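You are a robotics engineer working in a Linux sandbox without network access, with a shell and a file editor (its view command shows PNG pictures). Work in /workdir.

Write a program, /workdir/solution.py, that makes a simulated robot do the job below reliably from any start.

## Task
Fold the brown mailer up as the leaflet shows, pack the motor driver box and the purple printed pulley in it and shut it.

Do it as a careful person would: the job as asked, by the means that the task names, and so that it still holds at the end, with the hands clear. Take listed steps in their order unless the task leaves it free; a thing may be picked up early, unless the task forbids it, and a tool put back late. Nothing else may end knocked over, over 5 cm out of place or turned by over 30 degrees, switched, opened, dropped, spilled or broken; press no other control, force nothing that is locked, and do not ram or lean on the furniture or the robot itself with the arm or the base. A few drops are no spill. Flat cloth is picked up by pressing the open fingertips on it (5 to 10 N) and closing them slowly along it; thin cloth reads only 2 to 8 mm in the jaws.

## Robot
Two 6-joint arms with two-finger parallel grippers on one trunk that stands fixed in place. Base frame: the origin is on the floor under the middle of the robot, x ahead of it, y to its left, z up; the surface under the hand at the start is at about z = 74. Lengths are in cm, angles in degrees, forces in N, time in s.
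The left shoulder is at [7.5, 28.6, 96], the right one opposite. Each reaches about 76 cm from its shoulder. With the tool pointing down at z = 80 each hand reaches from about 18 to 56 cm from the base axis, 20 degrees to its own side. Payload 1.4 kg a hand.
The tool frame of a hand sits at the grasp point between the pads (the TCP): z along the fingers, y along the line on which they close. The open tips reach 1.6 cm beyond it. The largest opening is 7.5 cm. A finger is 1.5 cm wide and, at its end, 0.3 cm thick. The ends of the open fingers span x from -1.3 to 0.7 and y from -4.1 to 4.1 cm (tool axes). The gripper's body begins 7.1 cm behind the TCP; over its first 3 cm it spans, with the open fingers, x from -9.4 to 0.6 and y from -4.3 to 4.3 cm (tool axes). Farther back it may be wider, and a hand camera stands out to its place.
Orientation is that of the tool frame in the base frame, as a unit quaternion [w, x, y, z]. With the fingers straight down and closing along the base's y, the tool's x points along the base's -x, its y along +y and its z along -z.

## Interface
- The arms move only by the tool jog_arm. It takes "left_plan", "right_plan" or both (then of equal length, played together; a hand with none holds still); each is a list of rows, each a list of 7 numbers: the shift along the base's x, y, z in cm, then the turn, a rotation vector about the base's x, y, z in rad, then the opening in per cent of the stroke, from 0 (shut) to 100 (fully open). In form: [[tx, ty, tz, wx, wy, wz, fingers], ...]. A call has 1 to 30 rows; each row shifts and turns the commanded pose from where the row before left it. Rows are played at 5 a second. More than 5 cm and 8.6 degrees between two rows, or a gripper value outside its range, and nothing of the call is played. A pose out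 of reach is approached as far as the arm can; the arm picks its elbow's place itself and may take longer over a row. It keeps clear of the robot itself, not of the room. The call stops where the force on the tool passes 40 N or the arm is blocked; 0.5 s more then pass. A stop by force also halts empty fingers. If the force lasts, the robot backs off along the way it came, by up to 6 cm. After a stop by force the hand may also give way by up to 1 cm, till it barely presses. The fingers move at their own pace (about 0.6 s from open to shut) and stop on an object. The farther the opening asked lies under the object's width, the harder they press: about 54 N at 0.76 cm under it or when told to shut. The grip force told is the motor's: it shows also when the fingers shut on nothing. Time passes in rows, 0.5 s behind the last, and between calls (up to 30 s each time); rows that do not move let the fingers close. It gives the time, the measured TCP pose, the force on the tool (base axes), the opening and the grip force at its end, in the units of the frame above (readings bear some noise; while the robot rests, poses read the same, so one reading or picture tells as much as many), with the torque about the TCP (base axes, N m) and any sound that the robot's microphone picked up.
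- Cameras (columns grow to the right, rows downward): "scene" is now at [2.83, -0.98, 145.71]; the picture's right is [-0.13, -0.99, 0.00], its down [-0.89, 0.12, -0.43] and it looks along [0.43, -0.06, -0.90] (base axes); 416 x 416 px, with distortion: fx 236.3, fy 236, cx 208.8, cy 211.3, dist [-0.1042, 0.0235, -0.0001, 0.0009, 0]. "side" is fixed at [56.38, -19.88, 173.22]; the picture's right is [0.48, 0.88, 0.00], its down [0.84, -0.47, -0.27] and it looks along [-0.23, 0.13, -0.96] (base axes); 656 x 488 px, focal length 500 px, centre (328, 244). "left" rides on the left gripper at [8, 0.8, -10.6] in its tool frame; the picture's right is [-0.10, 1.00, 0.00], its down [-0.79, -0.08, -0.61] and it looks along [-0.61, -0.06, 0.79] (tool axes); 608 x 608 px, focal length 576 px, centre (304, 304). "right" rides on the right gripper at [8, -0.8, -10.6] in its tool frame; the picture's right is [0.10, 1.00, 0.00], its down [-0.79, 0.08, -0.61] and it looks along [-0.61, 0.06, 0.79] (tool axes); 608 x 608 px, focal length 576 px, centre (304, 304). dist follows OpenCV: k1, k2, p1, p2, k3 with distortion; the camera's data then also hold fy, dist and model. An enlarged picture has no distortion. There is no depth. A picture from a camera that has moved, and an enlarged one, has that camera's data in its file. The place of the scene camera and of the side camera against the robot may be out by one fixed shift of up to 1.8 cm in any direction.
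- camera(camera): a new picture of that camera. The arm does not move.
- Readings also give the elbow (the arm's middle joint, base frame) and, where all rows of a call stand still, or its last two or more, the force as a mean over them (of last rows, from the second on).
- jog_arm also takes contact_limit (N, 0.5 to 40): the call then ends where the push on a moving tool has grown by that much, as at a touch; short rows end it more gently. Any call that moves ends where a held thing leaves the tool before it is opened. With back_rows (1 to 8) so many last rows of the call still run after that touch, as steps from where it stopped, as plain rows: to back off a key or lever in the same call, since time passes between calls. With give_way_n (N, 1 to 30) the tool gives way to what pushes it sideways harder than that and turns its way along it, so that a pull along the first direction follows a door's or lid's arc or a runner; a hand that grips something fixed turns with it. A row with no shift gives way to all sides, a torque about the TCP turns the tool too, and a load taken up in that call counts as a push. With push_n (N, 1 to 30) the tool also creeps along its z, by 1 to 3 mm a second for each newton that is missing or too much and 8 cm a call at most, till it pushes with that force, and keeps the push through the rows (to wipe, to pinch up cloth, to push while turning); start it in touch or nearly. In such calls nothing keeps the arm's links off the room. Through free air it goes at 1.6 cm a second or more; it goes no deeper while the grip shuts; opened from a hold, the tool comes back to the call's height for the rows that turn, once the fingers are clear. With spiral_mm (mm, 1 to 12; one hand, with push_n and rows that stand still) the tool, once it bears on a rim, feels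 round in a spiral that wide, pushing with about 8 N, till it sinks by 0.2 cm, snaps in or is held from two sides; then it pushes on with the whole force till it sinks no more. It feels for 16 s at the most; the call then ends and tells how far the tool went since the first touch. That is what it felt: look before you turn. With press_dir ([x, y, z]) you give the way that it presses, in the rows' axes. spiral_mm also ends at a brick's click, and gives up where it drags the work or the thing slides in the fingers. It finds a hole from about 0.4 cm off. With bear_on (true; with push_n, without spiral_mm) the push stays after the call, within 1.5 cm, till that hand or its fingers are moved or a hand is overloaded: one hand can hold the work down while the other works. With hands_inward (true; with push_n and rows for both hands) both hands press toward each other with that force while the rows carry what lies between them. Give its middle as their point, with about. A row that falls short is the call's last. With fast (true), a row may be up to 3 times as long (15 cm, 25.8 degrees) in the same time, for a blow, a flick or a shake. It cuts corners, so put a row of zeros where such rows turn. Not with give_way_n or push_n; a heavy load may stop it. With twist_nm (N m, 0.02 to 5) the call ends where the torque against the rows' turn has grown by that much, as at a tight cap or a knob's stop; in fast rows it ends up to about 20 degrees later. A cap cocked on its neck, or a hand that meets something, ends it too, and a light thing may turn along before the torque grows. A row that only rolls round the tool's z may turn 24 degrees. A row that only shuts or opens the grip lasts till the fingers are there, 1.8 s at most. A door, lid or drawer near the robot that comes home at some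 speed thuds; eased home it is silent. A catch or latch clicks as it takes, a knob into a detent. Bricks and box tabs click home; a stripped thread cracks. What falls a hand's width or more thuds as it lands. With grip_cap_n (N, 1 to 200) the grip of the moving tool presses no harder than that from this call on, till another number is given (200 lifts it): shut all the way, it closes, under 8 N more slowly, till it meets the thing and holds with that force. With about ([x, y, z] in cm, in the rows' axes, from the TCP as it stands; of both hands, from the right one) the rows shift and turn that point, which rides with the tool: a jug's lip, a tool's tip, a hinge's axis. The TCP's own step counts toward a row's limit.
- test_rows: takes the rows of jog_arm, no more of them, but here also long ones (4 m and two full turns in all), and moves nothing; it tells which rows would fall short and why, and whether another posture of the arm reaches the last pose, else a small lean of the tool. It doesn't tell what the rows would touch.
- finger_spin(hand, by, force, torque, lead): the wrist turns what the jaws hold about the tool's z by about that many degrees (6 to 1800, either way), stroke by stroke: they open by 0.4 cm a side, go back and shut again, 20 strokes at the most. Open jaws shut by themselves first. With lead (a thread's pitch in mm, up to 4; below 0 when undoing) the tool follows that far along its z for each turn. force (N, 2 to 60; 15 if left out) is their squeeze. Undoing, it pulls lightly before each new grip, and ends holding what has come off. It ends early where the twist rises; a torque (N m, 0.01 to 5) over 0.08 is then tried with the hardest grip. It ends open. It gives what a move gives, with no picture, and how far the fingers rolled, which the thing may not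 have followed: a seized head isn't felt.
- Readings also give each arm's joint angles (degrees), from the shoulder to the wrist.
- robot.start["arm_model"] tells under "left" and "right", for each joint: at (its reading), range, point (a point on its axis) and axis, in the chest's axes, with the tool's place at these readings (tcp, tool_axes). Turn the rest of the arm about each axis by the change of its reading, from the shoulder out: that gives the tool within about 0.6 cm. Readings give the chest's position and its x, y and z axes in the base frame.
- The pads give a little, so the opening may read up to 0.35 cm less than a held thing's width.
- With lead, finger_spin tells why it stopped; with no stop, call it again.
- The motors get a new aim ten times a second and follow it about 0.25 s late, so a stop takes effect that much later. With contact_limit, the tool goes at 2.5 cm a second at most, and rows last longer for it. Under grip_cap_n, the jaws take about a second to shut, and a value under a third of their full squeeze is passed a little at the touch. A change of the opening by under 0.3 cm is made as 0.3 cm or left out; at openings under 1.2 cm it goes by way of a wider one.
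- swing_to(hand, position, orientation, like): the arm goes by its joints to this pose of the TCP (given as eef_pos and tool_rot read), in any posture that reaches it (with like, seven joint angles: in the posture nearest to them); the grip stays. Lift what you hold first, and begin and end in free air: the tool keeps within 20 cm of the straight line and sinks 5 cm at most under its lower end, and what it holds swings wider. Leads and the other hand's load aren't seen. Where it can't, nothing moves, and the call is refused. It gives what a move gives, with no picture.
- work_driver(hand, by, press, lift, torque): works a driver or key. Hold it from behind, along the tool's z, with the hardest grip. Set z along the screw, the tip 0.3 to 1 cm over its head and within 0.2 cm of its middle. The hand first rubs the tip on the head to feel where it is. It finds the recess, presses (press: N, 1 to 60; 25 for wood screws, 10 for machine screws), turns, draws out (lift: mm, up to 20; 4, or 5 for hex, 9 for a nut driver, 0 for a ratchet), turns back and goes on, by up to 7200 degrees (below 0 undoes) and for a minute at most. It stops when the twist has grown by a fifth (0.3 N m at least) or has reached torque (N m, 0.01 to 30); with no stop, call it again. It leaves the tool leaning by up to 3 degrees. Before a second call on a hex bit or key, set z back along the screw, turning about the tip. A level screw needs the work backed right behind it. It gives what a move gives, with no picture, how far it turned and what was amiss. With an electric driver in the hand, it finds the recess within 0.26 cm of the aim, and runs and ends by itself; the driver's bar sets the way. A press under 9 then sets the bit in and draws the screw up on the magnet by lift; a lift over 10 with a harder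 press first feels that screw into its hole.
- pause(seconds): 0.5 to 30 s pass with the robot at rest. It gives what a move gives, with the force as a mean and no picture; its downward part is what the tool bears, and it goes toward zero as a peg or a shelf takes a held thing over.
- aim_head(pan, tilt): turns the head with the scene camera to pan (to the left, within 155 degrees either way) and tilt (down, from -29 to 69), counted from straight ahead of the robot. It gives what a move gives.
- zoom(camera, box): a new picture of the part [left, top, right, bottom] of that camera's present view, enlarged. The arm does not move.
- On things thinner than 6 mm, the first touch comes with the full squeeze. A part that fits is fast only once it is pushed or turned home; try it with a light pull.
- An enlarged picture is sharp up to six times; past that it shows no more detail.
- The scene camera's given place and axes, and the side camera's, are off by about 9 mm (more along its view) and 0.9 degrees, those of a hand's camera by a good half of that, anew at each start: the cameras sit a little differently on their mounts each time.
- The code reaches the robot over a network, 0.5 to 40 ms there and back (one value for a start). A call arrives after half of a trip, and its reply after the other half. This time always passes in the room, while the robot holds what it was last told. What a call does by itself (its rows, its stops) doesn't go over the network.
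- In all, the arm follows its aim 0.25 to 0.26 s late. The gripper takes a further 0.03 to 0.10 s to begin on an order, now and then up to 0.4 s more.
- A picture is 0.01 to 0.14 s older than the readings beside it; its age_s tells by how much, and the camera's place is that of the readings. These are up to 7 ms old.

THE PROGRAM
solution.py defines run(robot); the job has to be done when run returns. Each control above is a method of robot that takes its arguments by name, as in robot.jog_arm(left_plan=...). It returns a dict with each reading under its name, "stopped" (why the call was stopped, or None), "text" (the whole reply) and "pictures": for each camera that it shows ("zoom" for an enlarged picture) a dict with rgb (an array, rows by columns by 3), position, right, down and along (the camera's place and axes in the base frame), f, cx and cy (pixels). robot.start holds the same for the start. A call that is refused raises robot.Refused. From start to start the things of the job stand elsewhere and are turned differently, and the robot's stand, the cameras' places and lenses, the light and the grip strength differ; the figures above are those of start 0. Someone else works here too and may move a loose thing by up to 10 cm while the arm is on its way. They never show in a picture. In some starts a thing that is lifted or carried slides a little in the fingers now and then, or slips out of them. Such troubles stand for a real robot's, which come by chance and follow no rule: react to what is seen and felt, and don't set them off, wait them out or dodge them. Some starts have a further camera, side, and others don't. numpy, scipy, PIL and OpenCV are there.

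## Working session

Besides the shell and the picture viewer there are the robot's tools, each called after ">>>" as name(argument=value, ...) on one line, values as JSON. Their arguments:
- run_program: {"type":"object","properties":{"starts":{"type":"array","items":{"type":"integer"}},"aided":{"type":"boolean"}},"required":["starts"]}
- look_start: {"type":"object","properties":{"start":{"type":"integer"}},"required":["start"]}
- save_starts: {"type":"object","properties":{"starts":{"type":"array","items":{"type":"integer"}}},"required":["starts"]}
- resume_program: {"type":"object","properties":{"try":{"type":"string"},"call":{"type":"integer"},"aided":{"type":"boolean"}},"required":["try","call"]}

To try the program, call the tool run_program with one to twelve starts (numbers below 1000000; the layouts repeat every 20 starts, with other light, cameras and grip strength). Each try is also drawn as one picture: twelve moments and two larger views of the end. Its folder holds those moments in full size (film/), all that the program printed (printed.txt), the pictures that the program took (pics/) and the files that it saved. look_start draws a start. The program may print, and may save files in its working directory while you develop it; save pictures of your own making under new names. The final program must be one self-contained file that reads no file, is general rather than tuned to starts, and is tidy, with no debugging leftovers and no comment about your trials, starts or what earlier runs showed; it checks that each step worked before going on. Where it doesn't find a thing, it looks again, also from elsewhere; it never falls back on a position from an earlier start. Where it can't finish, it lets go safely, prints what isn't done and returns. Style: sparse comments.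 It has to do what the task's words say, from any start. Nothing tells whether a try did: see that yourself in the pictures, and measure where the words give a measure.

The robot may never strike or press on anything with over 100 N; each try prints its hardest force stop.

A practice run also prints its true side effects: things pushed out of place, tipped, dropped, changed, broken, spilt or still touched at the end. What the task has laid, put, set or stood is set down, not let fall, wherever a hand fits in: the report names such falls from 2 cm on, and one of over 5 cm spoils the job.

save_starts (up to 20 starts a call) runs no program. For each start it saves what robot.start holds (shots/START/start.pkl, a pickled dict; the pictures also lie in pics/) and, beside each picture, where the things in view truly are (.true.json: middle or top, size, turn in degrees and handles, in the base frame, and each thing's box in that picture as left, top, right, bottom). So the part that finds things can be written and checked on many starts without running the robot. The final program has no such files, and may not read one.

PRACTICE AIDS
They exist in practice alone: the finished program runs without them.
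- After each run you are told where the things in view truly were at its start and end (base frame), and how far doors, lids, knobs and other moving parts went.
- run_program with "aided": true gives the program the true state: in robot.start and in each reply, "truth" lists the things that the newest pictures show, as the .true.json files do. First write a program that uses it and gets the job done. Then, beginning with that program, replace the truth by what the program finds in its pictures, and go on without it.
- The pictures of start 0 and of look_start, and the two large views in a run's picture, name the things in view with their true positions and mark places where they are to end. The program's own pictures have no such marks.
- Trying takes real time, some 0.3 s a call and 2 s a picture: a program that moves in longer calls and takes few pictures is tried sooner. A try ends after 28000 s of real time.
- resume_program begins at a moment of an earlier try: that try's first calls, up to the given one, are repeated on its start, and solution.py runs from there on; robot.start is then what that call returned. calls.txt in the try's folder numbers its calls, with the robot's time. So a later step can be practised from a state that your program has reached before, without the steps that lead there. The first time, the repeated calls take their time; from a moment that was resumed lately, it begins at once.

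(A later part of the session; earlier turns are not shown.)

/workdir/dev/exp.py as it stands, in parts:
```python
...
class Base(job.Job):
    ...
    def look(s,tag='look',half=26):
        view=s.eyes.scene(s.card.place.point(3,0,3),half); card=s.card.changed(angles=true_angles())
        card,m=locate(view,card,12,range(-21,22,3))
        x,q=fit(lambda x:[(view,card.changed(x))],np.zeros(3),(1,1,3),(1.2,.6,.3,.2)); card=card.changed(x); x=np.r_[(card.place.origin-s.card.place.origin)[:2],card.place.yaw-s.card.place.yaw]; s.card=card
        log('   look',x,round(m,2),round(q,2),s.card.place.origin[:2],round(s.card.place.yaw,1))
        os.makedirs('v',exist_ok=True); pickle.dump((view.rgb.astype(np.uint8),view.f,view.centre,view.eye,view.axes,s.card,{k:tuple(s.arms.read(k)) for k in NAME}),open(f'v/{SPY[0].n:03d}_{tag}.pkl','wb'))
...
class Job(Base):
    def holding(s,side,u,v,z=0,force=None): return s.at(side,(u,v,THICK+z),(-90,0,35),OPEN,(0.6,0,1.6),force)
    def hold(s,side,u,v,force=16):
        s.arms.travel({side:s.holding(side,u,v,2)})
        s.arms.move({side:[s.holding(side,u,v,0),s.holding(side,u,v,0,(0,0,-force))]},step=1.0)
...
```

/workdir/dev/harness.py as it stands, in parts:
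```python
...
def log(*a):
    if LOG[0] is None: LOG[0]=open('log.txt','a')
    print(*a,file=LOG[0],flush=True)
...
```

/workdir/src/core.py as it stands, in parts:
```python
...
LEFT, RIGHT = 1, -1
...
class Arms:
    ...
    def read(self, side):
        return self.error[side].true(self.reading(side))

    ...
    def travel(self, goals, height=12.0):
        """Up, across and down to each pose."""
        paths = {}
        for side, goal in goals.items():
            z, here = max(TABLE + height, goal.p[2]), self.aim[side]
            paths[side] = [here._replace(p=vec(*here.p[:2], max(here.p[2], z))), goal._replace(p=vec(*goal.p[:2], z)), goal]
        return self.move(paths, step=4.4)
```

```bash
cd /workdir; cat src/card.py src/view.py
```

```text
from core import *

THICK = 0.28
WALL_U, SIDE_V, EAR_V, WING_V = 5.39, 9.33, 9.0, 8.2
HEIGHT, LID_U, TUCK_U, TOP_V, INNER_V, EDGE_V = 5.88, 11.28, 21.73, 15.21, 15.87, 21.38


def blank_panels():
    """name: (parent, a point of its crease, the way it extends from there, outline), all in the flat blank."""
    def both(half):
        return half + [(u, -v) for u, v in half[::-1]]

    def across(half):
        return half + [(-u, v) for u, v in half[::-1]]

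    notch = [(-11.23 + 1.12 * cos(a), 1.12 * sin(a)) for a in (15, 45, 70, 90)]
    corner = [(24.9 + 2.2 * sin(a), 5.5 + 2.2 * cos(a)) for a in (0, 30, 60, 90)]
    ear = [(5.71, 9.0), (5.71, 13.4), (6.1, 13.82), (9.47, 13.82), (10.87, 11.38), (11.05, 9.0)]
    wing = [(11.58, 8.2), (11.72, 8.97), (12.05, 9.7), (12.68, 10.62), (13.6, 11.5), (16.0, 13.1), (19.35, 13.1), (21.1, 8.2)]
    panels = {"base": (None, None, None, both([(-WALL_U, SIDE_V), (WALL_U, SIDE_V)])),
              "front": ("base", (-WALL_U, 0), (-1, 0), both(notch + [(-11.23, EAR_V), (-WALL_U, EAR_V)])),
              "back": ("base", (WALL_U, 0), (1, 0), both([(WALL_U, EAR_V), (LID_U, EAR_V)])),
              "lid": ("back", (LID_U, 0), (1, 0), both([(LID_U, WING_V), (TUCK_U, WING_V)])),
              "tuck": ("lid", (TUCK_U, 0), (1, 0), both([(TUCK_U, 7.7)] + corner))}
    for s in NAME:
        for name, parent, v, outline in (
                ("front ear", "front", EAR_V, [(-u, v) for u, v in ear]), ("back ear", "back", EAR_V, ear),
                ("wing", "lid", WING_V, wing),
                ("outer", "base", SIDE_V, across([(WALL_U, SIDE_V), (5.53, 9.83), (5.53, TOP_V)])),
                ("top", ("outer", s), TOP_V, across([(5.09, TOP_V), (5.07, INNER_V)])),
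                ("inner", ("top", s), INNER_V, across([(5.07, INNER_V), (4.76, EDGE_V), (3.95, EDGE_V), (3.7, 21.62),
                                                       (1.95, 21.62), (1.7, EDGE_V)]))):
            panels[name, s] = (parent, (0, s * v), (0, s), [(u, s * v) for u, v in outline])
    return panels


PANELS = blank_panels()
SLOTS = [[(a * u, s * v) for u, v in ((1.67, 8.34), (3.97, 8.34), (3.97, 8.85), (1.67, 8.85))] for a in (1, -1) for s in NAME]


def inside(outline, uv):
    a = np.array(outline)
    b = np.roll(a, -1, 0)
    u, v = uv[:, :1], uv[:, 1:2]
    crossing = a[:, 0] + (v - a[:, 1]) * (b[:, 0] - a[:, 0]) / (b[:, 1] - a[:, 1] + 1e-12)
    return (((a[:, 1] > v) != (b[:, 1] > v)) & (u < crossing)).sum(1) % 2 == 1


def rim_points():
    """Points along the panels' rims: panel, place, outward normal, and the panel beyond (-1 at a cut edge)."""
    rows = []
    loops = [(i, p[3]) for i, p in enumerate(PANELS.values())] + [(0, slot) for slot in SLOTS]
    for k, (i, loop) in enumerate(loops):
        for a, b in zip(np.array(loop), np.roll(loop, -1, 0)):
            length = np.linalg.norm(b - a)
            normal = vec(b[1] - a[1], a[0] - b[0]) / length
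            if inside(loop, ((a + b) / 2 + 0.02 * normal)[None])[0] != (k >= len(PANELS)):
                normal = -normal
            n = int(np.ceil(length / 0.6))
            rows += [[i, *(a + (b - a) * (j + 0.5) / n), *normal] for j in range(n)]
    rows = np.array(rows)
    beyond = np.full(len(rows), -1)
    probe = rows[:, 1:3] + 0.03 * rows[:, 3:5]
    for i, panel in enumerate(PANELS.values()):
        beyond[inside(panel[3], probe) & (rows[:, 0] != i)] = i
    return rows[:, 0].astype(int), rows[:, 1:3], rows[:, 3:5], beyond


RIM_PANEL, RIM_AT, RIM_OUT, RIM_BEYOND = rim_points()


class Card:
    """The mailer as it stands: its place on the table and the angle of each crease."""

    def __init__(self, x, y, yaw, angles=None):
        self.place, self.angles = Place(x, y, yaw), {name: (angles or {}).get(name, 0.0) for name in PANELS}
        frames = {}
        for name, (parent, at, out, _) in PANELS.items():
            if parent is None:
                frames[name] = (self.place.R, self.place.origin + THICK / 2 * Z)
                continue
            R, t = frames[parent]
            turn = rot(vec(out[1], -out[0], 0), self.angles[name])
            frames[name] = (R @ turn, t + R @ (vec(*at, 0) - turn @ vec(*at, 0)))
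        self.R = np.array([f[0] for f in frames.values()])
        self.t = np.array([f[1] for f in frames.values()])

    def changed(self, by=(0, 0, 0), angles=None):
        x, y = self.place.origin[:2]
        return Card(x + by[0], y + by[1], self.place.yaw + by[2], {**self.angles, **(angles or {})})

    def points(self, panel, uvz):
        return np.einsum("nij,nj->ni", self.R[panel], uvz) + self.t[panel]

    def outlines(self):
        return [np.array(panel[3]) @ R[:, :2].T + t for panel, R, t in zip(PANELS.values(), self.R, self.t)]

    def hits(self, eye, points):
        """For each ray from the eye through a point, and each panel: how far along the ray it is met (inf if not)."""
        out = np.full((len(points), len(PANELS)), np.inf)
        for i, panel in enumerate(PANELS.values()):
            o, d = (eye - self.t[i]) @ self.R[i], (points - eye) @ self.R[i]
            along = -o[2] / (d[:, 2] + 1e-12)
            met = inside(panel[3], o[:2] + d[:, :2] * along[:, None]) & (along > 0)
            out[met, i] = along[met]
        return out
from card import *


class View:
    """A picture without distortion, with the place of its camera."""

    def __init__(self, picture):
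        self.f, self.centre = picture["f"], vec(picture["cx"], picture["cy"]) - 0.5
        self.eye = vec(*picture["position"])
        u, _, vt = np.linalg.svd(np.array([picture["right"], picture["down"], picture["along"]], float))
        self.axes = u @ vt
        self.rgb = cv2.GaussianBlur(np.asarray(picture["rgb"], np.float32), (0, 0), 0.9)
        r, g, b = np.moveaxis(self.rgb, -1, 0)
        brown = np.clip(((r - b) / (r + 20) - 0.1) / 0.18, 0, 1)
        self.brown = brown * np.clip((0.1 - np.abs((g - b) / (r + 20) - 0.6 * (r - b) / (r + 20))) / 0.04, 0, 1)
        self.light = np.log(r + g + 30)

    def moved(self, shift, turn):
        other = copy.copy(self)
        other.eye, other.axes = self.eye + shift, self.axes @ Rotation.from_rotvec(turn).as_matrix().T
        return other

    def project(self, points):
        d = (np.atleast_2d(points) - self.eye) @ self.axes.T
        return self.centre + self.f * d[:, :2] / np.maximum(d[:, 2:], 0.1)

    def on_plane(self, pixels, z):
        pixels = np.atleast_2d(pixels)
        d = np.c_[(pixels - self.centre) / self.f, np.ones(len(pixels))] @ self.axes
        return self.eye + d * ((z - self.eye[2]) / d[:, 2:])

    def scale(self, points):
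        """Pixels to the centimetre at these points."""
        return self.f / np.maximum((np.atleast_2d(points) - self.eye) @ self.axes[2], 1.0)

    def holds(self, pixels, margin=2):
        return ((pixels > margin) & (pixels < vec(*self.rgb.shape[1::-1]) - 1 - margin)).all(-1)


def sample(image, pixels):
    pixels = pixels.astype(np.float32)
    return cv2.remap(image, pixels[..., 0], pixels[..., 1], cv2.INTER_LINEAR, borderMode=cv2.BORDER_REPLICATE)


class Edges:
    """The edges of the card that a view should show."""

    def __init__(self, view, card):
        normals = card.R[:, :, 2]
        face = np.sign(np.einsum("ij,ij->i", normals, view.eye - card.t))
        local = np.c_[RIM_AT, face[RIM_PANEL] * THICK / 2]
        P = card.points(RIM_PANEL, local)
        out = np.einsum("nij,nj->ni", card.R[RIM_PANEL][:, :, :2], RIM_OUT)
        along = np.cross(normals[RIM_PANEL], out)
        pixel = view.project(P)
        way = (view.project(P + 0.1 * along) - pixel)[:, ::-1] * (1, -1)
        way /= np.linalg.norm(way, axis=1, keepdims=True) + 1e-9
        spread = np.einsum("ni,ni->n", view.project(P + 0.1 * out) - pixel, way) / (0.1 * view.scale(P))
        way *= np.sign(spread)[:, None]
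        bent = np.einsum("ni,ni->n", normals[RIM_PANEL], normals[RIM_BEYOND]) < cos(35)
        keep = np.flatnonzero(view.holds(pixel) & ((RIM_BEYOND < 0) | bent) & (np.abs(spread) > 0.08))
        gap = 0.4 / np.linalg.norm(P[keep] - view.eye, axis=1)
        front = card.hits(view.eye, P[keep] - 0.15 * out[keep])
        front[np.arange(len(keep)), RIM_PANEL[keep]] = np.inf
        keep = keep[front.min(1) > 1 - gap]
        beside = P[keep] + 0.1 * (way[keep] @ view.axes[:2])
        behind = card.hits(view.eye, beside)
        behind[np.arange(len(keep)), RIM_PANEL[keep]] = np.inf
        self.free = np.isinf(behind.min(1))
        self.panel, self.local, self.pixel, self.way = RIM_PANEL[keep], local[keep], pixel[keep], way[keep]
        self.scale, self.view = view.scale(P[keep]), view

    def strengths(self, offsets):
        """How much the picture looks like each edge at these offsets (cm) across it."""
        at = self.pixel[:, None] + self.way[:, None] * (self.scale[:, None] * offsets)[..., None]
        step = 1.6 * self.way[:, None]
        inner, outer = sample(self.view.brown, at - step), sample(self.view.brown, at + step)
        shade = sample(self.view.light, at - step) - sample(self.view.light, at + step)
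        outline = np.maximum(inner - outer, inner * np.clip(shade, 0, 0.6) / 0.6)
        overlap = inner * np.clip(np.abs(shade), 0, 0.25) / 0.25
        return np.where(self.free[:, None], outline, 0.7 * overlap) * self.view.holds(at)

    def find(self, reach):
        """Moves each edge to where the picture shows it, within reach (cm); gives how clearly it shows."""
        offsets = np.linspace(-reach, reach, 2 * int(min(reach * self.scale.max(), 40)) + 3)
        strength = self.strengths(offsets)
        rating = cv2.GaussianBlur((strength * np.exp(-0.5 * (offsets / reach) ** 2)).astype(np.float32), (5, 1), 1.0)
        best = rating.argmax(1)
        self.found = self.pixel + self.way * (self.scale * offsets[best])[:, None]
        self.weight = np.clip((strength[np.arange(len(best)), best] - 0.15) / 0.35, 0, 1)
        return self.weight

    def misfit(self, view, card):
        d = view.project(card.points(self.panel, self.local)) - self.found
        return self.weight * np.einsum("ni,ni->n", d, self.way) / self.scale


def fit(model, start, spread, reaches):
    """Fits the numbers that `model` turns into (view, card) pairs; `spread` tells how far each may be off."""
    x, spread = np.zeros(len(start)), vec(*spread)
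    for reach in reaches:
        edges = [Edges(view, card) for view, card in model(start + x * spread)]
        for e in edges:
            e.find(reach)

        def residuals(x):
            pairs = model(start + x * spread)
            return np.concatenate([e.misfit(*pair) for e, pair in zip(edges, pairs)] + [0.12 * reach * x])

        x = least_squares(residuals, x, loss="cauchy", f_scale=0.25 * reach, max_nfev=6).x
    shown = np.concatenate([Edges(view, card).find(0.15) for view, card in model(start + x * spread)])
    return start + x * spread, shown.mean()
```

```bash
cd /workdir; cat src/eyes.py src/job.py
```

```text
from view import *


def fingertips(light):
    """Where the two open fingertips lie in a hand camera's picture."""
    window = cv2.normalize(light[150:450], None, 0, 255, cv2.NORM_MINMAX).astype(np.uint8)
    dark = cv2.threshold(window, 0, 1, cv2.THRESH_BINARY_INV + cv2.THRESH_OTSU)[1]
    parts = cv2.connectedComponents(cv2.morphologyEx(dark, cv2.MORPH_OPEN, np.ones((3, 3), np.uint8)))[1]
    tips = []
    for column in (90, 517):
        rows, columns = np.nonzero(parts == parts[-1, column])
        top = rows < rows.min() + 10
        tips.append((columns[top].mean(), rows[top].mean() + 150))
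    return np.array(tips)


def camera_mount(side, view, reading, light):
    """The hand camera's place and axes in the tool frame, the place corrected by where it sees the fingertips."""
    eye, axes = reading.R.T @ (view.eye - reading.p), view.axes @ reading.R
    rays = np.c_[(fingertips(light) - view.centre) / view.f, [1, 1]] @ axes
    apart = vec(0, OPEN + 0.38, 0)
    depths = np.linalg.lstsq(np.c_[-rays[0], rays[1]], apart, rcond=None)[0]
    seen = vec(0.53, 0, 1.5) - depths @ rays / 2
    sound = np.linalg.norm(seen - eye) < 2.0 and np.linalg.norm(np.c_[-rays[0], rays[1]] @ depths - apart) < 0.4
    return (seen if sound else eye), axes


def aligned(view, card):
    """A hand camera's view, moved so that it agrees with the flat blank; and how well it does."""
    cell = 8
    n, margin = view.rgb.shape[0] // cell, int(view.f * np.radians(9) / cell)
    grid = (np.mgrid[-margin:n + margin, -margin:n + margin][::-1].reshape(2, -1).T + 0.5) * cell - 0.5
    shape = np.isfinite(card.hits(view.eye, view.on_plane(grid, TABLE + THICK)).min(1)).reshape(n + 2 * margin, -1)
    brown, light = (cv2.resize(image, (n, n), interpolation=cv2.INTER_AREA) for image in (view.brown, view.light))
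    evidence = (brown - 0.5) * (light > np.percentile(light, 80) - 0.6)
    score = cv2.matchTemplate(shape.astype(np.float32), evidence.astype(np.float32), cv2.TM_CCORR)
    down, right = (np.array(np.unravel_index(score.argmax(), score.shape)) - margin) * cell / view.f
    start = np.r_[0, 0, 0, view.axes[1] * right - view.axes[0] * down]
    x, quality = fit(lambda x: [(view.moved(x[:3], x[3:]), card)], start, [1] * 3 + [0.06] * 3, (1.5, 1.2, 0.8, 0.5, 0.3, 0.2))
    return view.moved(x[:3], x[3:]), quality


class Sighting:
    """A hand's true pose as its camera tells it, with a weight for each direction."""

    def __init__(self, side, reading, view, card, mount):
        self.side, self.reading = side, reading
        self.q = joints(side, reading)[0]
        self.torques = weight_torques(self.q)
        self.R = view.axes.T @ mount[1]
        self.p = view.eye - self.R @ mount[0]
        edges = Edges(view, card)
        edges.find(0.2)

        def misfit(x):
            return edges.misfit(view.moved(x[:3] + np.cross(x[3:], view.eye - self.p), x[3:]), card)

        J = np.array([(misfit(1e-3 * d) - misfit(np.zeros(6))) / 1e-3 for d in np.eye(6)]).T / 0.25
        spread = np.linalg.inv(J.T @ J + 1e-3 * np.eye(6)) + np.diag([0.1] * 3 + [0.004] * 3) ** 2
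        self.weight = np.linalg.cholesky(np.linalg.inv(spread)).T

    def misfit(self, error, mount_turn):
        pose = error.true(self.reading, self.q, self.torques)
        return np.r_[self.p - pose.p, turn_between(pose.R @ cv2.Rodrigues(mount_turn)[0], self.R)]


def fit_arms(sightings):
    """Each arm's error and its camera's turn on the mount, and how far each sighting stays off them."""
    sag = vec(0.1, 0.1, 0.1, 0.65, 0.65, 0.65)
    spread = np.r_[[3] * 6, 0.5 * sag, [0.01] * 3]

    def model(x):
        parts = dict(zip(NAME, x[4:].reshape(2, -1) * spread))
        return {side: (ArmError(side, c[:6], sag + c[6:12], x[:4] * vec(2, 2, 0.5, 1.5)), c[12:]) for side, c in parts.items()}

    def residuals(x):
        arms = model(x)
        return np.concatenate([s.weight @ s.misfit(*arms[s.side]) for s in sightings] + [x])

    arms = model(least_squares(residuals, np.zeros(4 + 2 * len(spread)), loss="soft_l1", f_scale=2.0, max_nfev=12).x)
    return arms, vec(*(np.linalg.norm(s.misfit(*arms[s.side])[:3]) for s in sightings))


class Eyes:
    def __init__(self, robot, arms):
        self.robot, self.arms = robot, arms
        self.head, self.head_error, self.mounts = None, np.zeros(6), {}

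    def turn_head(self, pan, tilt):
        self.arms.now = self.robot.aim_head(pan=pan, tilt=tilt)
        self.head, self.head_error = self.robot.camera(camera="scene")["pictures"]["scene"], np.zeros(6)

    def scene(self, point, half):
        """An enlarged picture from the head that reaches `half` centimetres round the point."""
        head = self.head
        shift, turn = self.head_error[:3], cv2.Rodrigues(self.head_error[3:])[0]
        d = np.array([head["right"], head["down"], head["along"]]) @ turn.T @ (point - head["position"] - shift)
        lens = np.array([[head["f"], 0, head["cx"]], [0, head.get("fy", head["f"]), head["cy"]], [0, 0, 1]], float)
        pixel = cv2.projectPoints(d[None], np.zeros(3), np.zeros(3), lens, vec(*head.get("dist", [0] * 5)))[0].ravel()
        size = min(head["rgb"].shape[:2])
        radius = min(half * head["f"] / d[2], size / 2 - 1)
        x, y = np.clip(pixel, radius, size - radius)
        box = [int(round(b)) for b in (x - radius, y - radius, x + radius, y + radius)]
        return View(self.robot.zoom(camera="scene", box=box)["pictures"]["zoom"]).moved(shift, self.head_error[3:])

    def hand(self, side):
        view = View(self.robot.camera(camera=NAME[side])["pictures"][NAME[side]])
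        if side in self.mounts:
            pose, (eye, axes) = self.arms.read(side), self.mounts[side]
            view.eye, view.axes = pose.p + pose.R @ eye, axes @ pose.R.T
        return view


def locate(view, card, reach, yaws):
    """Shifts and turns the card to where its outline holds the brown best; also gives how well (up to 1)."""
    cell, half = 0.6, 62
    n = half + int(reach / cell)
    grid = np.mgrid[-n:n + 1, -n:n + 1].reshape(2, -1).T * cell + card.place.origin[:2]
    pixels = view.project(np.c_[grid, np.full(len(grid), TABLE)]).reshape(2 * n + 1, -1, 2)
    brown = (sample(view.brown, pixels) * view.holds(pixels)).astype(np.float32)
    best = (-np.inf,)
    for yaw in yaws:
        shape = np.zeros((2 * half + 1,) * 2, np.uint8)
        for outline in card.changed((0, 0, yaw)).outlines():
            cells = (view.on_plane(view.project(outline), TABLE) - card.place.origin)[:, 1::-1] / cell + half
            cv2.fillPoly(shape, [np.round(cells * 16).astype(np.int32)], 1, shift=4)
        border = cv2.dilate(shape, np.ones((7, 7))) - shape
        score = cv2.matchTemplate(brown, (shape / shape.sum() - 0.5 * border / border.sum()).astype(np.float32), cv2.TM_CCORR)
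        i, j = np.unravel_index(score.argmax(), score.shape)
        best = max(best, (score[i, j], (i + half - n) * cell, (j + half - n) * cell, yaw))
    return card.changed(best[1:]), best[0]
from eyes import *

FLOOR = Place(0, 0, 0)
SURVEY = [((-2, 14, 16), (0, 0, -15)), ((-2, 14, 8), (0, 15, -10)), ((-2, 16, 5), (0, 45, 0)), ((0, 12, 12), (-45, 0, 0)),
          ((0, 8, 10), (-90, 0, 10)), ((0, 8, 6), (-90, 0, 30)), ((-5, 4, 8), (-90, -20, 0)), ((0, 0, 14), (-120, 0, -10)),
          ((0, -4, 12), (-90, 0, 10)), ((6, 10, 12), (-30, 20, 10)), ((10, 10, 6), (0, 20, 20)), ((3, 16, 11), (-50, 30, -5))]


class Job:
    def __init__(self, robot):
        self.robot = robot
        self.arms = Arms(robot)
        self.eyes = Eyes(robot, self.arms)
        self.card = None

    def park(self, *sides):
        self.arms.travel({side: FLOOR.pose(side, (27, 40, 18), tool(), OPEN) for side in sides or NAME}, 18)

    def find_blank(self):
        for pan, tilt in ((0, 62), (20, 55), (-20, 55)):
            self.eyes.turn_head(pan, tilt)
            card, match = locate(self.eyes.scene(vec(42, pan / 2, TABLE), 48), Card(38, 0, 0), 35, range(-180, 180, 3))
            view = self.eyes.scene(card.place.point(7, 0), 27)
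            x, _ = fit(lambda x: [(view, card.changed(x))], np.zeros(3), (1, 1, 3), (2.0, 1.2, 0.8))
            card = card.changed(x)
            views = [self.eyes.scene(card.place.point(*uv), 15) for uv in ((0, 11), (0, -11), (16, 0))]
            error, quality = fit(lambda x: [(v.moved(x[:3], x[3:]), card) for v in views], np.zeros(6),
                                 [1.5] * 3 + [0.02] * 3, (1.0, 0.6, 0.4, 0.25, 0.2))
            note("blank", card.place.origin, card.place.yaw, match, quality, error[:3], np.degrees(error[3:]))
            if match > 0.5 and quality > 0.6:
                self.eyes.head_error, self.card = error, card
                return
        raise Failed("the flat mailer was not found")

    def sight_hand(self, side):
        """Looks at the blank with one hand's camera from many postures."""
        shots = []
        self.eyes.mounts.pop(side, None)
        for at, angles in SURVEY:
            pose = self.card.place.pose(side, at, tool(*angles), OPEN)
            if joint_room(side, pose) > 3:
                (self.arms.move if shots else self.arms.travel)({side: pose})
                shots.append((self.arms.reading(side), self.eyes.hand(side)))
        self.park(side)
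        reading, view = shots[0]
        mount = self.eyes.mounts[side] = camera_mount(side, view, reading, np.max([v.light for _, v in shots], 0))
        fitted = [(reading, *aligned(view, self.card)) for reading, view in shots]
        note("mount", mount[0], vec(*[q for *_, q in fitted]))
        return [Sighting(side, reading, view, self.card, mount) for reading, view, quality in fitted if quality > 0.5]

    def calibrate(self):
        self.park()
        for _ in range(3):
            self.find_blank()
            sightings = self.sight_hand(LEFT) + self.sight_hand(RIGHT)
            arms, misses = fit_arms(sightings)
            note("misses", misses, arms[LEFT][0].frame, "sag", arms[LEFT][0].sag, arms[RIGHT][0].sag)
            if all(sum(s.side == side and miss < 0.5 for s, miss in zip(sightings, misses)) >= 5 for side in NAME):
                self.arms.set_errors({side: error for side, (error, _) in arms.items()})
                for side, (_, turn) in arms.items():
                    self.eyes.mounts[side] = (self.eyes.mounts[side][0], self.eyes.mounts[side][1] @ cv2.Rodrigues(turn)[0].T)
                return
        raise Failed("the hands' cameras don't agree with the arms")
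```

```bash
cd /workdir; cat dev/harness.py dev/exp.py dev/last.sh dev/l.sh dev/sheet.py dev/draw.py solution.py; ls runs
```

```text
import os, sys, glob, pickle, time, traceback
sys.path[:0]=['/workdir/src']
from core import *
np.set_printoptions(precision=2, suppress=True, linewidth=220)
LOG=[None]
def log(*a):
    if LOG[0] is None: LOG[0]=open('log.txt','a')
    print(*a,file=LOG[0],flush=True)
import builtins; builtins.note=log
class Spy:
    """wraps the robot: counts calls, keeps truth, logs odd replies"""
    def __init__(s,robot): s.robot=robot; s.start=robot.start; s.Refused=robot.Refused; s.n=0; s.T={}; s.last=robot.start; s.pic0=robot.start.get('pictures'); s.note(robot.start)
    def note(s,r):
        for t in r.get('truth') or []: s.T[t['name'].replace('brown mailer ','')]=dict(t,t=s.n)
    def __getattr__(s,name):
        f=getattr(s.robot,name)
        def call(**kw):
            r=f(**kw); s.n+=1; s.note(r)
            if name=='camera' and kw['camera']=='scene': s.pic0={**s.pic0,'scene':r['pictures']['scene']}
            if name not in('zoom','camera','test_rows'):
                s.last=r
                extra=[l for l in r['text'].split('\n') if l and not l.startswith(('clock','left_','right_','chest','head','left joints','right joints'))]
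                if extra or r['stopped']: log('   !!',s.n,r['clock'],r['stopped'],str(extra)[:230].replace('hand out of reach, approached as far as the arm can','OOR'))
            return r
        return call
SPY=[None]
def short(n): return ''.join(w[0].upper() if w in('left','right') else w[:2] for w in n.split() if w!='wall')
def truth(tag=''):
    s=SPY[0]; t=s.T.get('brown mailer')
    if t: log(f"{s.n:3d} {tag:10s} M{t['centre']} {t['yaw']+90:.0f} t{t['tilt']} "+' '.join(f"{short(n)}={t['now']:.0f}{'' if t['t']==s.n else '?'}" for n,t in sorted(s.T.items()) if 'now' in t and abs(t['now'])>=1.5))
def true_place():
    t=SPY[0].T['brown mailer']; return Place(t['centre'][0],t['centre'][1],t['yaw']+90)
def state(arms,side,box=None,ref=(0,0,1.6)):
    r=arms.read(side); p=r.p+r.R@vec(ref[0],ref[1]*side,ref[2]); R=box.R.T if box else np.eye(3)
    log(f"      {NAME[side][0]} tip{box.local(p) if box else p} e{R@arms.lag(side)} r{np.degrees(turn_between(arms.aim[side].R,r.R)).round(0)} F{(R@vec(*arms.now[NAME[side]+'_force'])).round(0)} w{r.gap} room{joint_room(side,r):.0f}")
def project(pic,P):
    d=np.atleast_2d(P)-pic['position']
    z=d@pic['along']; x=d@pic['right']/z; y=d@pic['down']/z
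    if pic.get('dist') is not None:
        k1,k2,p1,p2,k3=pic['dist']; r2=x*x+y*y; g=1+k1*r2+k2*r2**2+k3*r2**3
        x,y=x*g+2*p1*x*y+p2*(r2+2*x*x),y*g+p1*(r2+2*y*y)+2*p2*x*y
    return np.c_[pic['cx']+pic['f']*x,pic['cy']+pic.get('fy',pic['f'])*y]
def save(name,pic):
    os.makedirs('s',exist_ok=True); cv2.imwrite(f's/{SPY[0].n:03d}_{name}.png',np.ascontiguousarray(pic['rgb'][:,:,::-1]))
def snap(name,P,half=18,cams=('scene',)):
    s=SPY[0]
    for cam in cams:
        if cam not in('left','right') and cam not in s.pic0: continue
        if cam in('left','right'): save(name+cam[0],s.camera(camera=cam)['pictures'][cam]); continue
        pic=s.pic0[cam]; c=project(pic,P)[0]; r=half*pic['f']/((P-pic['position'])@pic['along'])
        H,W=pic['rgb'].shape[:2]
        save(name+cam[1],s.zoom(camera=cam,box=[int(b) for b in(max(0,c[0]-r),max(0,c[1]-r),min(W,c[0]+r),min(H,c[1]+r))])['pictures']['zoom'])
def key(r): return '_'.join(f'{x:.1f}' for x in [r['clock'],*r['left_eef_pos'],*r['right_eef_pos']])
def drive(robot,Job,stages,until=None):
    spy=SPY[0]=Spy(robot); done=[]
    job=Job(spy)
    if robot.start['clock']>1:
        f='/workdir/dev/ck/'+key(robot.start)+'.pkl'
        if not os.path.exists(f):
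            r=robot.start; d=lambda g:np.abs(np.array(list(map(float,os.path.basename(g)[:-4].split('_'))))-np.array(list(map(float,key(r).split('_'))))).max()
            f=min(glob.glob('/workdir/dev/ck/*.pkl'),key=d); log('nearest checkpoint',d(f))
        D=pickle.load(open(f,'rb')); done=D['done']; spy.n=D['n']; spy.pic0=D['pic0']; spy.T={**D['T'],**spy.T}
        for t in spy.T.values():
            if t['t']==0: t['t']=spy.n
        vars(job.arms).update(D['aim'])
        for k,v in D['job'].items():
            if k=='eyes': vars(job.eyes).update(v)
            else: setattr(job,k,v)
        log('resumed after',done[-1],spy.n)
    for st in stages:
        name=st if isinstance(st,str) else st[0]+str(st[1])
        if name in done: continue
        t0=time.time()
        try:
            getattr(job,st)() if isinstance(st,str) else getattr(job,st[0])(*st[1:])
        except Exception:
            log(traceback.format_exc()[-900:]); truth('error'); return
        done=done+[name]
        job.arms.now=spy.pause(seconds=0.5)
        truth('='+name)
        J={k:v for k,v in vars(job).items() if k not in('robot','arms','eyes')}
        if hasattr(job,'eyes'): J['eyes']={k:v for k,v in vars(job.eyes).items() if k not in('robot','arms')}
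        pickle.dump(dict(done=done,n=spy.n,aim={k:v for k,v in vars(job.arms).items() if k not in('robot','now')},job=J,pic0=spy.pic0,T=spy.T),open('/workdir/dev/ck/'+key(spy.last)+'.pkl','wb'))
        log(f'CK {name} call {spy.n} clock {spy.last["clock"]:.0f} real {time.time()-t0:.0f}')
        if name==until: break
from harness import *
from job import *
import job
def true_angles():
    out={}
    for n,t in SPY[0].T.items():
        if 'now' not in t: continue
        w=n.split(); side={'left':LEFT,'right':RIGHT}.get(w[0]); r=' '.join(w[1:] if side else w)
        r={'front wall':'front','back wall':'back','tuck flap':'tuck','lid wing':'wing','outer wall':'outer','wall top':'top','inner wall':'inner'}.get(r,r)
        k=(r,side) if side else r
        if k in PANELS: out[k]=t['now']
    return out
class Base(job.Job):
    verbose=True
    def look(s,tag='look',half=26):
        view=s.eyes.scene(s.card.place.point(3,0,3),half); card=s.card.changed(angles=true_angles())
        card,m=locate(view,card,12,range(-21,22,3))
        x,q=fit(lambda x:[(view,card.changed(x))],np.zeros(3),(1,1,3),(1.2,.6,.3,.2)); card=card.changed(x); x=np.r_[(card.place.origin-s.card.place.origin)[:2],card.place.yaw-s.card.place.yaw]; s.card=card
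        log('   look',x,round(m,2),round(q,2),s.card.place.origin[:2],round(s.card.place.yaw,1))
        os.makedirs('v',exist_ok=True); pickle.dump((view.rgb.astype(np.uint8),view.f,view.centre,view.eye,view.axes,s.card,{k:tuple(s.arms.read(k)) for k in NAME}),open(f'v/{SPY[0].n:03d}_{tag}.pkl','wb'))
    def at(s,side,at,angles,gap=0.0,ref=(0,0,1.6),force=None): return s.card.place.pose(side,at,tool(*angles),gap,ref,force)
    def step(s,name,side,poses,step=1.0,turn=6,ref=(0,0,1.6),**kw):
        ok=s.arms.move({side:poses},step=step,turn=turn,**kw)
        if s.verbose: state(s.arms,side,s.card.place,ref)
        s.kp(side); truth(name); return ok
    def pic(s,name,u=0,v=0,half=18,cams=('scene','side')):
        t=true_place(); snap(name,t.point(u,v,3),half,cams)
    def kp(s,side):
        a=s.arms; q=joints(side,a.reading(side))[0]; dq=np.radians(joints(side,a.sent[side])[0]-q); h,at,ax=chain(q)
        F=vec(*a.now[NAME[side]+'_force']); T=vec(*a.now[NAME[side]+'_torque'])
        if side==LEFT: F=MIRROR@F; T=-MIRROR@T
        tau=np.einsum('ij,ij->i',np.cross(h.p-at,F)/100+T,ax); print(*dq,*tau,file=open('kp.txt','a'))
class Job(Base):
    def holding(s,side,u,v,z=0,force=None): return s.at(side,(u,v,THICK+z),(-90,0,35),OPEN,(0.6,0,1.6),force)
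    def hold(s,side,u,v,force=16):
        s.arms.travel({side:s.holding(side,u,v,2)})
        s.arms.move({side:[s.holding(side,u,v,0),s.holding(side,u,v,0,(0,0,-force))]},step=1.0)
    def release(s,*sides):
        here={k:s.arms.read(k)._replace(gap=s.arms.aim[k].gap) for k in sides}
        s.arms.move({k:[p,shifted(p,4*Z)] for k,p in here.items()},step=1.5)
    def drag(s,side,x,y,yaw,u=0,v=0):
        goal=Place(x,y,yaw); R=tool(-90,0,10); ref=(0.6,0,1.6); p=s.card.place
        s.arms.travel({side:p.pose(side,(u,v,2),R,OPEN,ref)})
        s.step('press',side,[p.pose(side,(u,v,THICK),R,OPEN,ref,f) for f in((0,0,0),(0,0,-7))])
        s.step('drag',side,goal.pose(side,(u,v,THICK),R,OPEN,ref,(0,0,-7)),step=1.5,turn=3)
        s.release(side); truth('released')
        s.card=Card(x,y,yaw,s.card.angles); s.look()
    def tip(s,side,ref):
        p=s.arms.read(side); return s.card.place.local(p.p+p.R@(vec(*ref)*vec(1,side,1)))*vec(1,side,1)
    def pry(s,side,edge,out,height,angles,gap=6.0,push=13):
        ref=(0.6*np.sign(angles[2]),np.sign(angles[1])*gap/2,1.6); out=vec(*out,0); edge=vec(*edge,0); a=s.arms
        def P(d,z,f=0,fz=0): return s.at(side,edge+d*out+z*Z,angles,gap,ref,-f*out-fz*Z)
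        a.travel({side:P(1.5,2)})
        s.step('push',side,[P(1.3,0,0,3),P(0,0,push,3)],step=.6,ref=ref)
        z0=s.tip(side,ref)[2]; z=1.4
        for _ in range(6):
            s.step('up',side,[P(0,z,push)],step=.4,ref=ref); h=s.tip(side,ref)[2]-z0
            if h>height-.2: break
            z+=np.clip(.6*(height-h),.3,.8)
        s.step('free',side,[P(1.3,h)],step=.8,ref=ref)
    def dragtest(s):
        s.look(); side=RIGHT; d=-1
        for pitch,N,gap in ((0,4,7.5),(0,10,7.5),(20,6,7.5),(-10,6,7.5),(0,6,0),(0,6,7.5)):
            R=tool(-90,0,pitch); ref=(0.6*np.sign(pitch),0,1.6); p=s.card.place
            s.arms.move({side:[p.pose(side,(2,0,3),R,gap,ref)]},step=4)
            s.arms.move({side:[p.pose(side,(2,0,THICK),R,gap,ref,f) for f in((0,0,0),(0,0,-N))]},step=1); c0=true_place().origin; h0=s.arms.read(side).p
            s.arms.move({side:[p.pose(side,(2,d*7,THICK),R,gap,ref,(0,0,-N))]},step=1.5); d=-d
            log('drag',pitch,N,gap,true_place().origin-c0,s.arms.read(side).p-h0,s.arms.now['right_force'])
            s.release(side); s.look()
    def wing(s):
        s.look(); side=LEFT
        s.hold(-side,16.5,5,24); s.look()
        s.pry(side,(17.7,13.1),(0,1),2.5,(0,15,0))
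        s.release(-side); s.look()
    def A(s,side,t,r,v,o=(0,58,10),gap=0): return s.at(side,(WALL_U+r*cos(t)+.5*sin(t),v,r*sin(t)+.25*cos(t)),o,gap,(0,gap/2,1.6))
    def back(s):
        side=LEFT; s.hold(-side,-1.5,2); s.look(); ref=(0.6,3.75,1.6)
        P=lambda v,z,o,f=None:s.at(side,(17.2,v,z),o,OPEN,ref,f)
        o=(0,62,10); s.arms.travel({side:P(14.7,2,o)})
        s.step('push',side,[P(14.4,0.1,o,(0,0,-2)),P(11.5,.1,o,(0,-1,-1))],ref=ref,step=.8)
        A=lambda *a:s.A(side,*a,(0,62,10),OPEN)
        s.step('lift',side,[A(1,12,8.3)],ref=ref); assert true_angles()['wing',side]>10
        s.step('t30',side,[A(15,12,8),A(30,12,7)],ref=ref)
        s.step('t60',side,[A(45,10,6),A(62,9,6)],ref=ref); s.pic('in',8,0,24,['scene'])
        s.step('ease',side,[A(t,10,6) for t in(45,30,15,5)],ref=ref)
        s.step('out',side,[A(5,10,15)],ref=ref,step=2)
    def back2(s):
        side=LEFT; A=lambda *a:s.A(side,*a); s.look()
        s.step('in',side,[A(3,10,16),A(3,10,16),A(3,10,16),A(3,10,5.5)],step=2)
        s.step('t45',side,[A(20,9,5.5),A(45,7,5.5)])
        s.step('t90',side,[A(60,6,5),A(75,5,5),A(92,5,5)]); s.pic('up',8,0,24,['scene'])
        s.release(-side); truth('rel'); s.hold(-side,0,16,10); s.look()
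        s.step('t110',side,[A(t,5,5) for t in(95,110)])
        s.step('t140',side,[A(120,5,5),A(135,5,5),A(148,5,5)]); s.pic('over',4,0,24,['scene'])
        for t in (120,90,75,60,45): s.step(f'ease{t}',side,[A(t+8,5,5),A(t,5,5)],step=.6)
        s.step('out',side,[A(35,6,17)],step=2)
        s.release(-side); s.park(); s.look(); s.pic('end',4,0,24)
STAGES=['calibrate','dragtest','wing','back','back2']
#!/bin/bash
# last.sh cols size [glob]
d=$(ls -d /workdir/runs/* | tail -1); echo $d; cut -c1-${W:-260} $d/log.txt; tail -5 $d/printed.txt
G=${G:-1.3} python3 /workdir/dev/sheet.py ${1:-3} ${2:-416} "$d/s/${3:-*}"
#!/bin/bash
# l.sh [from-pattern] : log of last run
d=$(ls -d /workdir/runs/* | tail -1); echo $d; sed -n "/${1:-.}/,\$p" $d/log.txt | cut -c1-${W:-200}; tail -5 $d/printed.txt
import sys,glob,cv2,numpy as np,os
# usage: sheet.py cols size files/globs...
cols,size=int(sys.argv[1]),int(sys.argv[2])
fs=[f for g in sys.argv[3:] for f in sorted(glob.glob(g))]
rows=(len(fs)+cols-1)//cols
W=np.zeros((rows*size,cols*size,3),np.uint8)
for i,f in enumerate(fs):
    im=cv2.imread(f); k=size/max(im.shape[:2]); im=cv2.resize(im,None,fx=k,fy=k,interpolation=cv2.INTER_AREA if k<1 else cv2.INTER_CUBIC)[:size,:size]
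    g=float(os.environ.get('G',1))
    if g!=1: im=(255*(im/255)**(1/g)).astype(np.uint8)
    cv2.putText(im,os.path.basename(f)[:-4],(3,im.shape[0]-5),0,0.45,(255,0,0),1,cv2.LINE_AA)
    W[i//cols*size:i//cols*size+im.shape[0],i%cols*size:i%cols*size+im.shape[1]]=im
cv2.imwrite('/workdir/v/a.png',W); print(len(fs),W.shape)
from view import *
def overlay(view,card,size=None,txt=''):
    im=view.rgb[:,:,::-1].astype(np.uint8).copy(); k=1 if size is None else size/im.shape[0]
    im=cv2.resize(im,None,fx=k,fy=k,interpolation=cv2.INTER_CUBIC if k>1 else cv2.INTER_AREA)
    e=Edges(view,card)
    if len(e.pixel):
        w=e.find(0.15)
        for p,f,g in zip(e.pixel,e.free,w): cv2.circle(im,tuple((((p+.5)*k-.5)*8).round().astype(int).tolist()),9,(0,0,255) if g<.3 else (0,160,0) if f else (255,0,0),-1,cv2.LINE_AA,3)
    cv2.putText(im,txt,(3,14),0,.45,(255,0,255),1,cv2.LINE_AA)
    return im
def sheet(ims,cols,path='/workdir/v/a.png'):
    ims=list(ims)+[ims[0]*0]*(-len(ims)%cols)
    cv2.imwrite(path,np.vstack([np.hstack(ims[i:i+cols]) for i in range(0,len(ims),cols)]))
import sys; sys.path.insert(0,'/workdir/dev')
import harness, exp
def run(robot): harness.drive(robot,exp.Job,exp.STAGES)
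002_start7
003_start7
004_start3
005_start3
006_start7
007_start7
008_start7
009_start7
010_start7
011_start7
012_start7
013_start7
014_start7
015_start7
016_start7
017_start7
018_start7
019_start7
020_start10
021_start2
021_start7
021_start8
022_start8
023_start8
024_start8
025_start8
026_start8
027_start0
027_start10
027_start4
027_start8
028_start8
029_start8
```

View /workdir/start0/pics/000_scene.png

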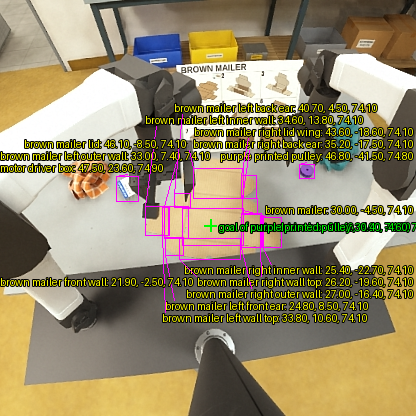

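```bash
cd /workdir; sed -i "s/^STAGES=.*/STAGES=['calibrate','wing','back','back2']/" dev/exp.py
python3 - <<'E'
s=open('dev/harness.py').read()
s=s.replace("'left joints','right joints'))]","'left joints','right joints')) and 'stops so far' not in l]")
open('dev/harness.py','w').write(s)
s=open('dev/exp.py').read()
s=s.replace("        s.look(); side=LEFT\n        s.hold(-side,16.5,5,24)","        s.look(); side=LEFT\n        s.hold(-side,16.5,5,24)")
s=s.replace("        s.arms.travel({side:s.holding(side,u,v,2)})\n","        assert s.arms.travel({side:s.holding(side,u,v,2)})\n")
open('dev/exp.py','w').write(s)
E
cat > dev/l.sh <<'E'
#!/bin/bash
# l.sh [from-pattern] : log of last run
d=${D:-$(ls -d /workdir/runs/* | tail -1)}; echo $d; sed -n "/${1:-.}/,\$p" $d/log.txt | grep -v ' look ' | cut -c1-${W:-200}; tail -5 $d/printed.txt
E
ls dev/ck | wc -l
```

```text
29
```

>>> resume_program(try="runs/022_start8", call=53, aided=true)

```text
start 8: the program ran to its end; ended at 128 s after 49 calls; force stops 0; side effects: none; picture: runs/030_start8/film.png
truly, at the start (base frame, cm): brown mailer middle [32.0, 5.8, 74.1], turned -90.0 degrees; motor driver box middle [43.2, 34.7, 74.9], turned -47.0 degrees; brown mailer inside top [32.4, 5.8, 74.3], turned -90.0 degrees; purple printed pulley middle [44.1, -18.9, 74.8], turned 173.0 degrees; brown mailer right front ear middle [23.7, -5.5, 74.1], turned to -0.0 degrees (shut 90.0, open 0.0); brown mailer right outer wall middle [31.9, -6.5, 74.1], turned to -0.0 degrees (shut 90.0, open 0.0); brown mailer right wall top middle [31.9, -9.8, 74.1], turned to 0.0 degrees (shut 90.0, open 0.0); brown mailer right inner wall middle [31.9, -13.0, 74.1], turned to 0.0 degrees (shut 90.0, open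 0.0); brown mailer front wall middle [23.7, 5.9, 74.1], turned to 0.0 degrees (shut 90.0, open 0.0); brown mailer right back ear middle [40.1, -5.6, 74.1], turned to 0.0 degrees (shut 90.0, open 0.0); brown mailer back wall middle [40.4, 5.7, 74.1], turned to -0.0 degrees (shut 90.0, open 0.0); brown mailer right lid wing middle [48.5, -4.7, 74.1], turned to 0.0 degrees (shut 90.0, open 0.0); brown mailer left front ear middle [23.9, 17.2, 74.1], turned to -0.0 degrees (shut 90.0, open 0.0); brown mailer left outer wall middle [32.1, 18.1, 74.1], turned to -0.0 degrees (shut 90.0, open 0.0); brown mailer lid middle [48.6, 5.7, 74.1], turned to -0.0 degrees (shut 90.0, open 0.0); brown mailer left back ear middle [40.3, 17.1, 74.1], turned to 0.0 degrees (shut 90.0, open 0.0)
truly, at the end (base frame, cm): brown mailer middle [28.3, -1.8, 74.2], turned -76.0 degrees; motor driver box middle [43.2, 34.7, 74.9], turned -47.0 degrees; brown mailer inside top [28.7, -1.7, 74.3], turned -76.0 degrees; purple printed pulley middle [44.1, -18.9, 74.8], turned 173.0 degrees; brown mailer left inner wall middle [23.9, 16.5, 74.2], turned to -0.0 degrees (shut 90.0, open 0.0); brown mailer right inner wall middle [32.8, -20.0, 74.2], turned to 0.2 degrees (shut 90.0, open 0.0); brown mailer left wall top middle [24.6, 13.4, 74.2], turned to -0.0 degrees (shut 90.0, open 0.0); brown mailer right wall top middle [32.0, -16.9, 74.2], turned to 0.4 degrees (shut 90.0, open 0.0); brown mailer right front ear middle [23.0, -14.8, 74.2], turned to 1.4 degrees (shut 90.0, open 0.0); brown mailer left back ear middle [33.4, 11.2, 75.2], turned to -0.0 degrees (shut 90.0, open 0.0); brown mailer left outer wall middle [25.4, 10.2, 74.2], turned to 0.4 degrees (shut 90.0, open 0.0); brown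 mailer left lid wing middle [41.0, 11.8, 79.1], turned to 25.9 degrees (shut 90.0, open 0.0); brown mailer right outer wall middle [31.2, -13.7, 74.1], turned to -0.0 degrees (shut 90.0, open 0.0); teal t-shirt middle [56.9, -37.0, 77.5], its own corners (two of the hem, then the upper outer ends) [[48.8, -36.6, 74.2], [56.4, -34.7, 74.1], [58.5, -46.9, 74.1], [50.8, -29.7, 74.3]], the middle of its top edge [66.1, -42.3, 74.2], 17% lying open; brown mailer left front ear middle [17.6, 7.3, 74.2], turned to 0.0 degrees (shut 90.0, open 0.0); brown mailer right back ear middle [38.8, -10.9, 75.2], turned to 0.0 degrees (shut 90.0, open 0.0)
truly, parts that move: brown mailer right front ear turns from 90 (shut) to 0 (open) degrees: -0 at the start, -0 to 1.4 on the way, 1.4 at the end; brown mailer right outer wall turns from 90 (shut) to 0 (open) degrees: -0 at the start, -0 to 0.6 on the way, -0 at the end; brown mailer right wall top turns from 90 (shut) to 0 (open) degrees: 0 at the start, 0 to 0.4 on the way, 0.4 at the end; brown mailer right inner wall turns from 90 (shut) to 0 (open) degrees: 0 at the start, 0 to 0.2 on the way, 0.2 at the end; brown mailer front wall turns from 90 (shut) to 0 (open) degrees: 0 at the start, 0 to 0 on the way, 0 at the end; brown mailer right back ear turns from 90 (shut) to 0 (open) degrees: 0 at the start, 0 to 0 on the way, 0 at the end; brown mailer back wall turns from 90 (shut) to 0 (open) degrees: -0 at the start, -0 to 67.8 on the way, 21.6 at the end; brown mailer right lid wing turns from 90 (shut) to 0 (open) degrees: 0 at the start, 0 to 0.1 on the way, 0.1 at the end
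```

```bash
cd /workdir; dev/l.sh; G=1.3 python3 dev/sheet.py 3 416 "runs/030_start8/s/*"
```

```text
/workdir/runs/030_start8
nearest checkpoint 0.09999999999999432
resumed after calibrate 53
      l tip[17.32 12.29 -0.03] e[ 0.75  5.82 -0.53] r[ 9. -1.  2.] F[ 3. 11.  4.] w6.09 room29
 59 push       M[32.0, 5.8, 74.2] 0 t0 
      l tip[17.37 12.19  1.02] e[ 0.47  5.98 -2.04] r[11.  0.  2.] F[ 2. 12. -0.] w6.09 room27
 60 up         M[32.0, 5.7, 74.2] 0 t0 Lliwi=12
      l tip[17.38 11.88  2.11] e[ 0.48  5.67 -1.74] r[11.  0.  1.] F[ 1. 10.  1.] w6.09 room25
 61 up         M[32.0, 5.7, 74.2] 0 t0 Lliwi=25
      l tip[17.38 11.41  3.04] e[ 0.47  5.23 -1.06] r[10. -0.  1.] F[8. 7. 2.] w6.05 room24
 62 up         M[32.0, 5.7, 74.2] 0 t0 Lliwi=37
      l tip[17.68 14.07  2.96] e[-0.03 -0.32 -0.09] r[-0. -0. -0.] F[-6.  0. -0.] w5.98 room25
 63 free       M[32.0, 5.7, 74.2] 0 t0 Lliwi=17
 66 =wing      M[32.0, 5.7, 74.2] 0 t0 Lliwi=17
CK wing call 66 clock 76 real 33
      l tip[17.23 11.22  0.06] e[ 0.25 -0.1   0.37] r[ 0. -1. -0.] F[1. 1. 1.] w7.51 room27
 71 push       M[32.0, 5.7, 74.1] 0 t0 Lliwi=17
      l tip[16.74  8.48  0.1 ] e[-0.05  0.25 -0.32] r[ 0.  0. -0.] F[ 3.  0. -1.] w7.51 room28
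 72 lift       M[32.0, 5.7, 74.1] 0 t0 Lliwi=24
      l tip[15.51  8.27  4.28] e[ 0.1   1.14 -1.91] r[3. 0. 2.] F[ 5.  4. -4.] w7.51 room31
 73 t30        M[32.0, 5.7, 74.1] 0 t0 ba=19 Lliwi=34 li=6
      l tip[12.12  7.75  7.36] e[ 2.28  1.57 -0.67] r[ 4. -6.  3.] F[ 6.  4. -0.] w7.51 room33
 74 t60        M[32.0, 5.7, 74.1] 0 t0 ba=45 Lliwi=32 li=7
      l tip[14.8   6.3   0.84] e[-0.02  0.32 -0.23] r[ 1. -0.  1.] F[-2.  1.  2.] w7.51 room30
 76 ease       M[32.0, 5.7, 74.1] 0 t0 ba=17 Lliwi=18
      l tip[14.7  14.78  1.24] e[-0.13 -0.14  0.17] r[ 0. -0.  0.] F[-2. -1.  1.] w7.51 room26
 77 out        M[32.0, 5.7, 74.1] 0 t0 ba=17 Lliwi=18
 78 =back      M[32.0, 5.7, 74.1] 0 t0 ba=17 Lliwi=18
CK back call 78 clock 97 real 32
      l tip[15.22  6.24  0.22] e[-0.2   0.73 -0.54] r[1. 0. 1.] F[ 5.  3. -4.] w0.0 room32
 80 in         M[32.0, 5.7, 74.1] -1 t0 ba=16 Lliwi=50
      l tip[11.78  6.39  4.34] e[ 1.01  0.85 -0.75] r[ 2. -3.  1.] F[ 6.  2. -4.] w0.0 room34
 81 t45        M[32.0, 5.7, 74.1] -1 t0 ba=49 Lliwi=51
      l tip[9.88 6.44 5.65] e[3.96 1.39 0.65] r[  3. -10.   3.] F[ 9.  5. -2.] w0.0 room35
 82 t90        M[32.0, 5.7, 74.1] -1 t0 ba=68 Lliwi=52 li=-7
 84 rel        M[28.3, -1.7, 74.2] 14 t0 ba=32 Lliwi=29
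      l tip[4.03 4.9  4.77] e[-0.12 -0.1   0.15] r[-0. -0. -0.] F[ 2.  0. -4.] w0.0 room23
 88 t110       M[28.3, -1.8, 74.1] 14 t0 ba=29 Lliwi=26
   !! 89 113.2 None ["left OOR: row 2 (row 2: the arm would meet the robot's body; short by 0.7 cm and 0.0 degrees)"]
      l tip[4.08 4.7  4.96] e[0. 0. 0.] r[0. 0. 0.] F[4. 1. 2.] w0.0 room22
 89 t140       M[28.3, -1.8, 74.1] 14 t0 ba=29 Lliwi=26
   !! 91 114.0 None ["left OOR: row 1 (row 1: the arm would meet the robot's body; short by 0.6 cm and 1.0 degrees)"]
      l tip[4.08 4.7  4.96] e[0. 0. 0.] r[0. 0. 0.] F[5. 0. 2.] w0.0 room22
 91 ease120    M[28.3, -1.8, 74.1] 14 t0 ba=29 Lliwi=26
      l tip[4.8  5.29 3.99] e[-1.06  0.27 -0.96] r[ 1.  2. -0.] F[-1. -0.  1.] w0.0 room26
 92 ease90     M[28.3, -1.8, 74.1] 14 t0 ba=29 Lliwi=26
      l tip[6.16 5.21 4.24] e[-0.99  0.19 -0.62] r[ 1.  2. -0.] F[-1. -1.  1.] w0.0 room29
 93 ease75     M[28.3, -1.8, 74.1] 14 t0 ba=29 Lliwi=26
      l tip[7.32 5.18 3.85] e[-0.98  0.16 -0.57] r[ 1.  2. -0.] F[-1. -1.  1.] w0.0 room31
 94 ease60     M[28.3, -1.8, 74.1] 14 t0 ba=28 Lliwi=26
      l tip[8.23 5.22 2.94] e[-1.02  0.2  -0.73] r[ 1.  2. -0.] F[-1.  1.  2.] w0.0 room34
 95 ease45     M[28.3, -1.8, 74.2] 14 t0 ba=22 Lliwi=26
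      l tip[ 9.65 17.24  2.78] e[-0.91  0.22 -0.82] r[ 1.  2. -0.] F[ 1. -2. -4.] w0.0 room34
 96 out        M[28.3, -1.8, 74.1] 14 t0 ba=22 Lliwi=26
102 =back2     M[28.3, -1.8, 74.2] 14 t0 ba=22? Lliwi=26
CK back2 call 102 clock 128 real 47
5 (832, 1248, 3)
```

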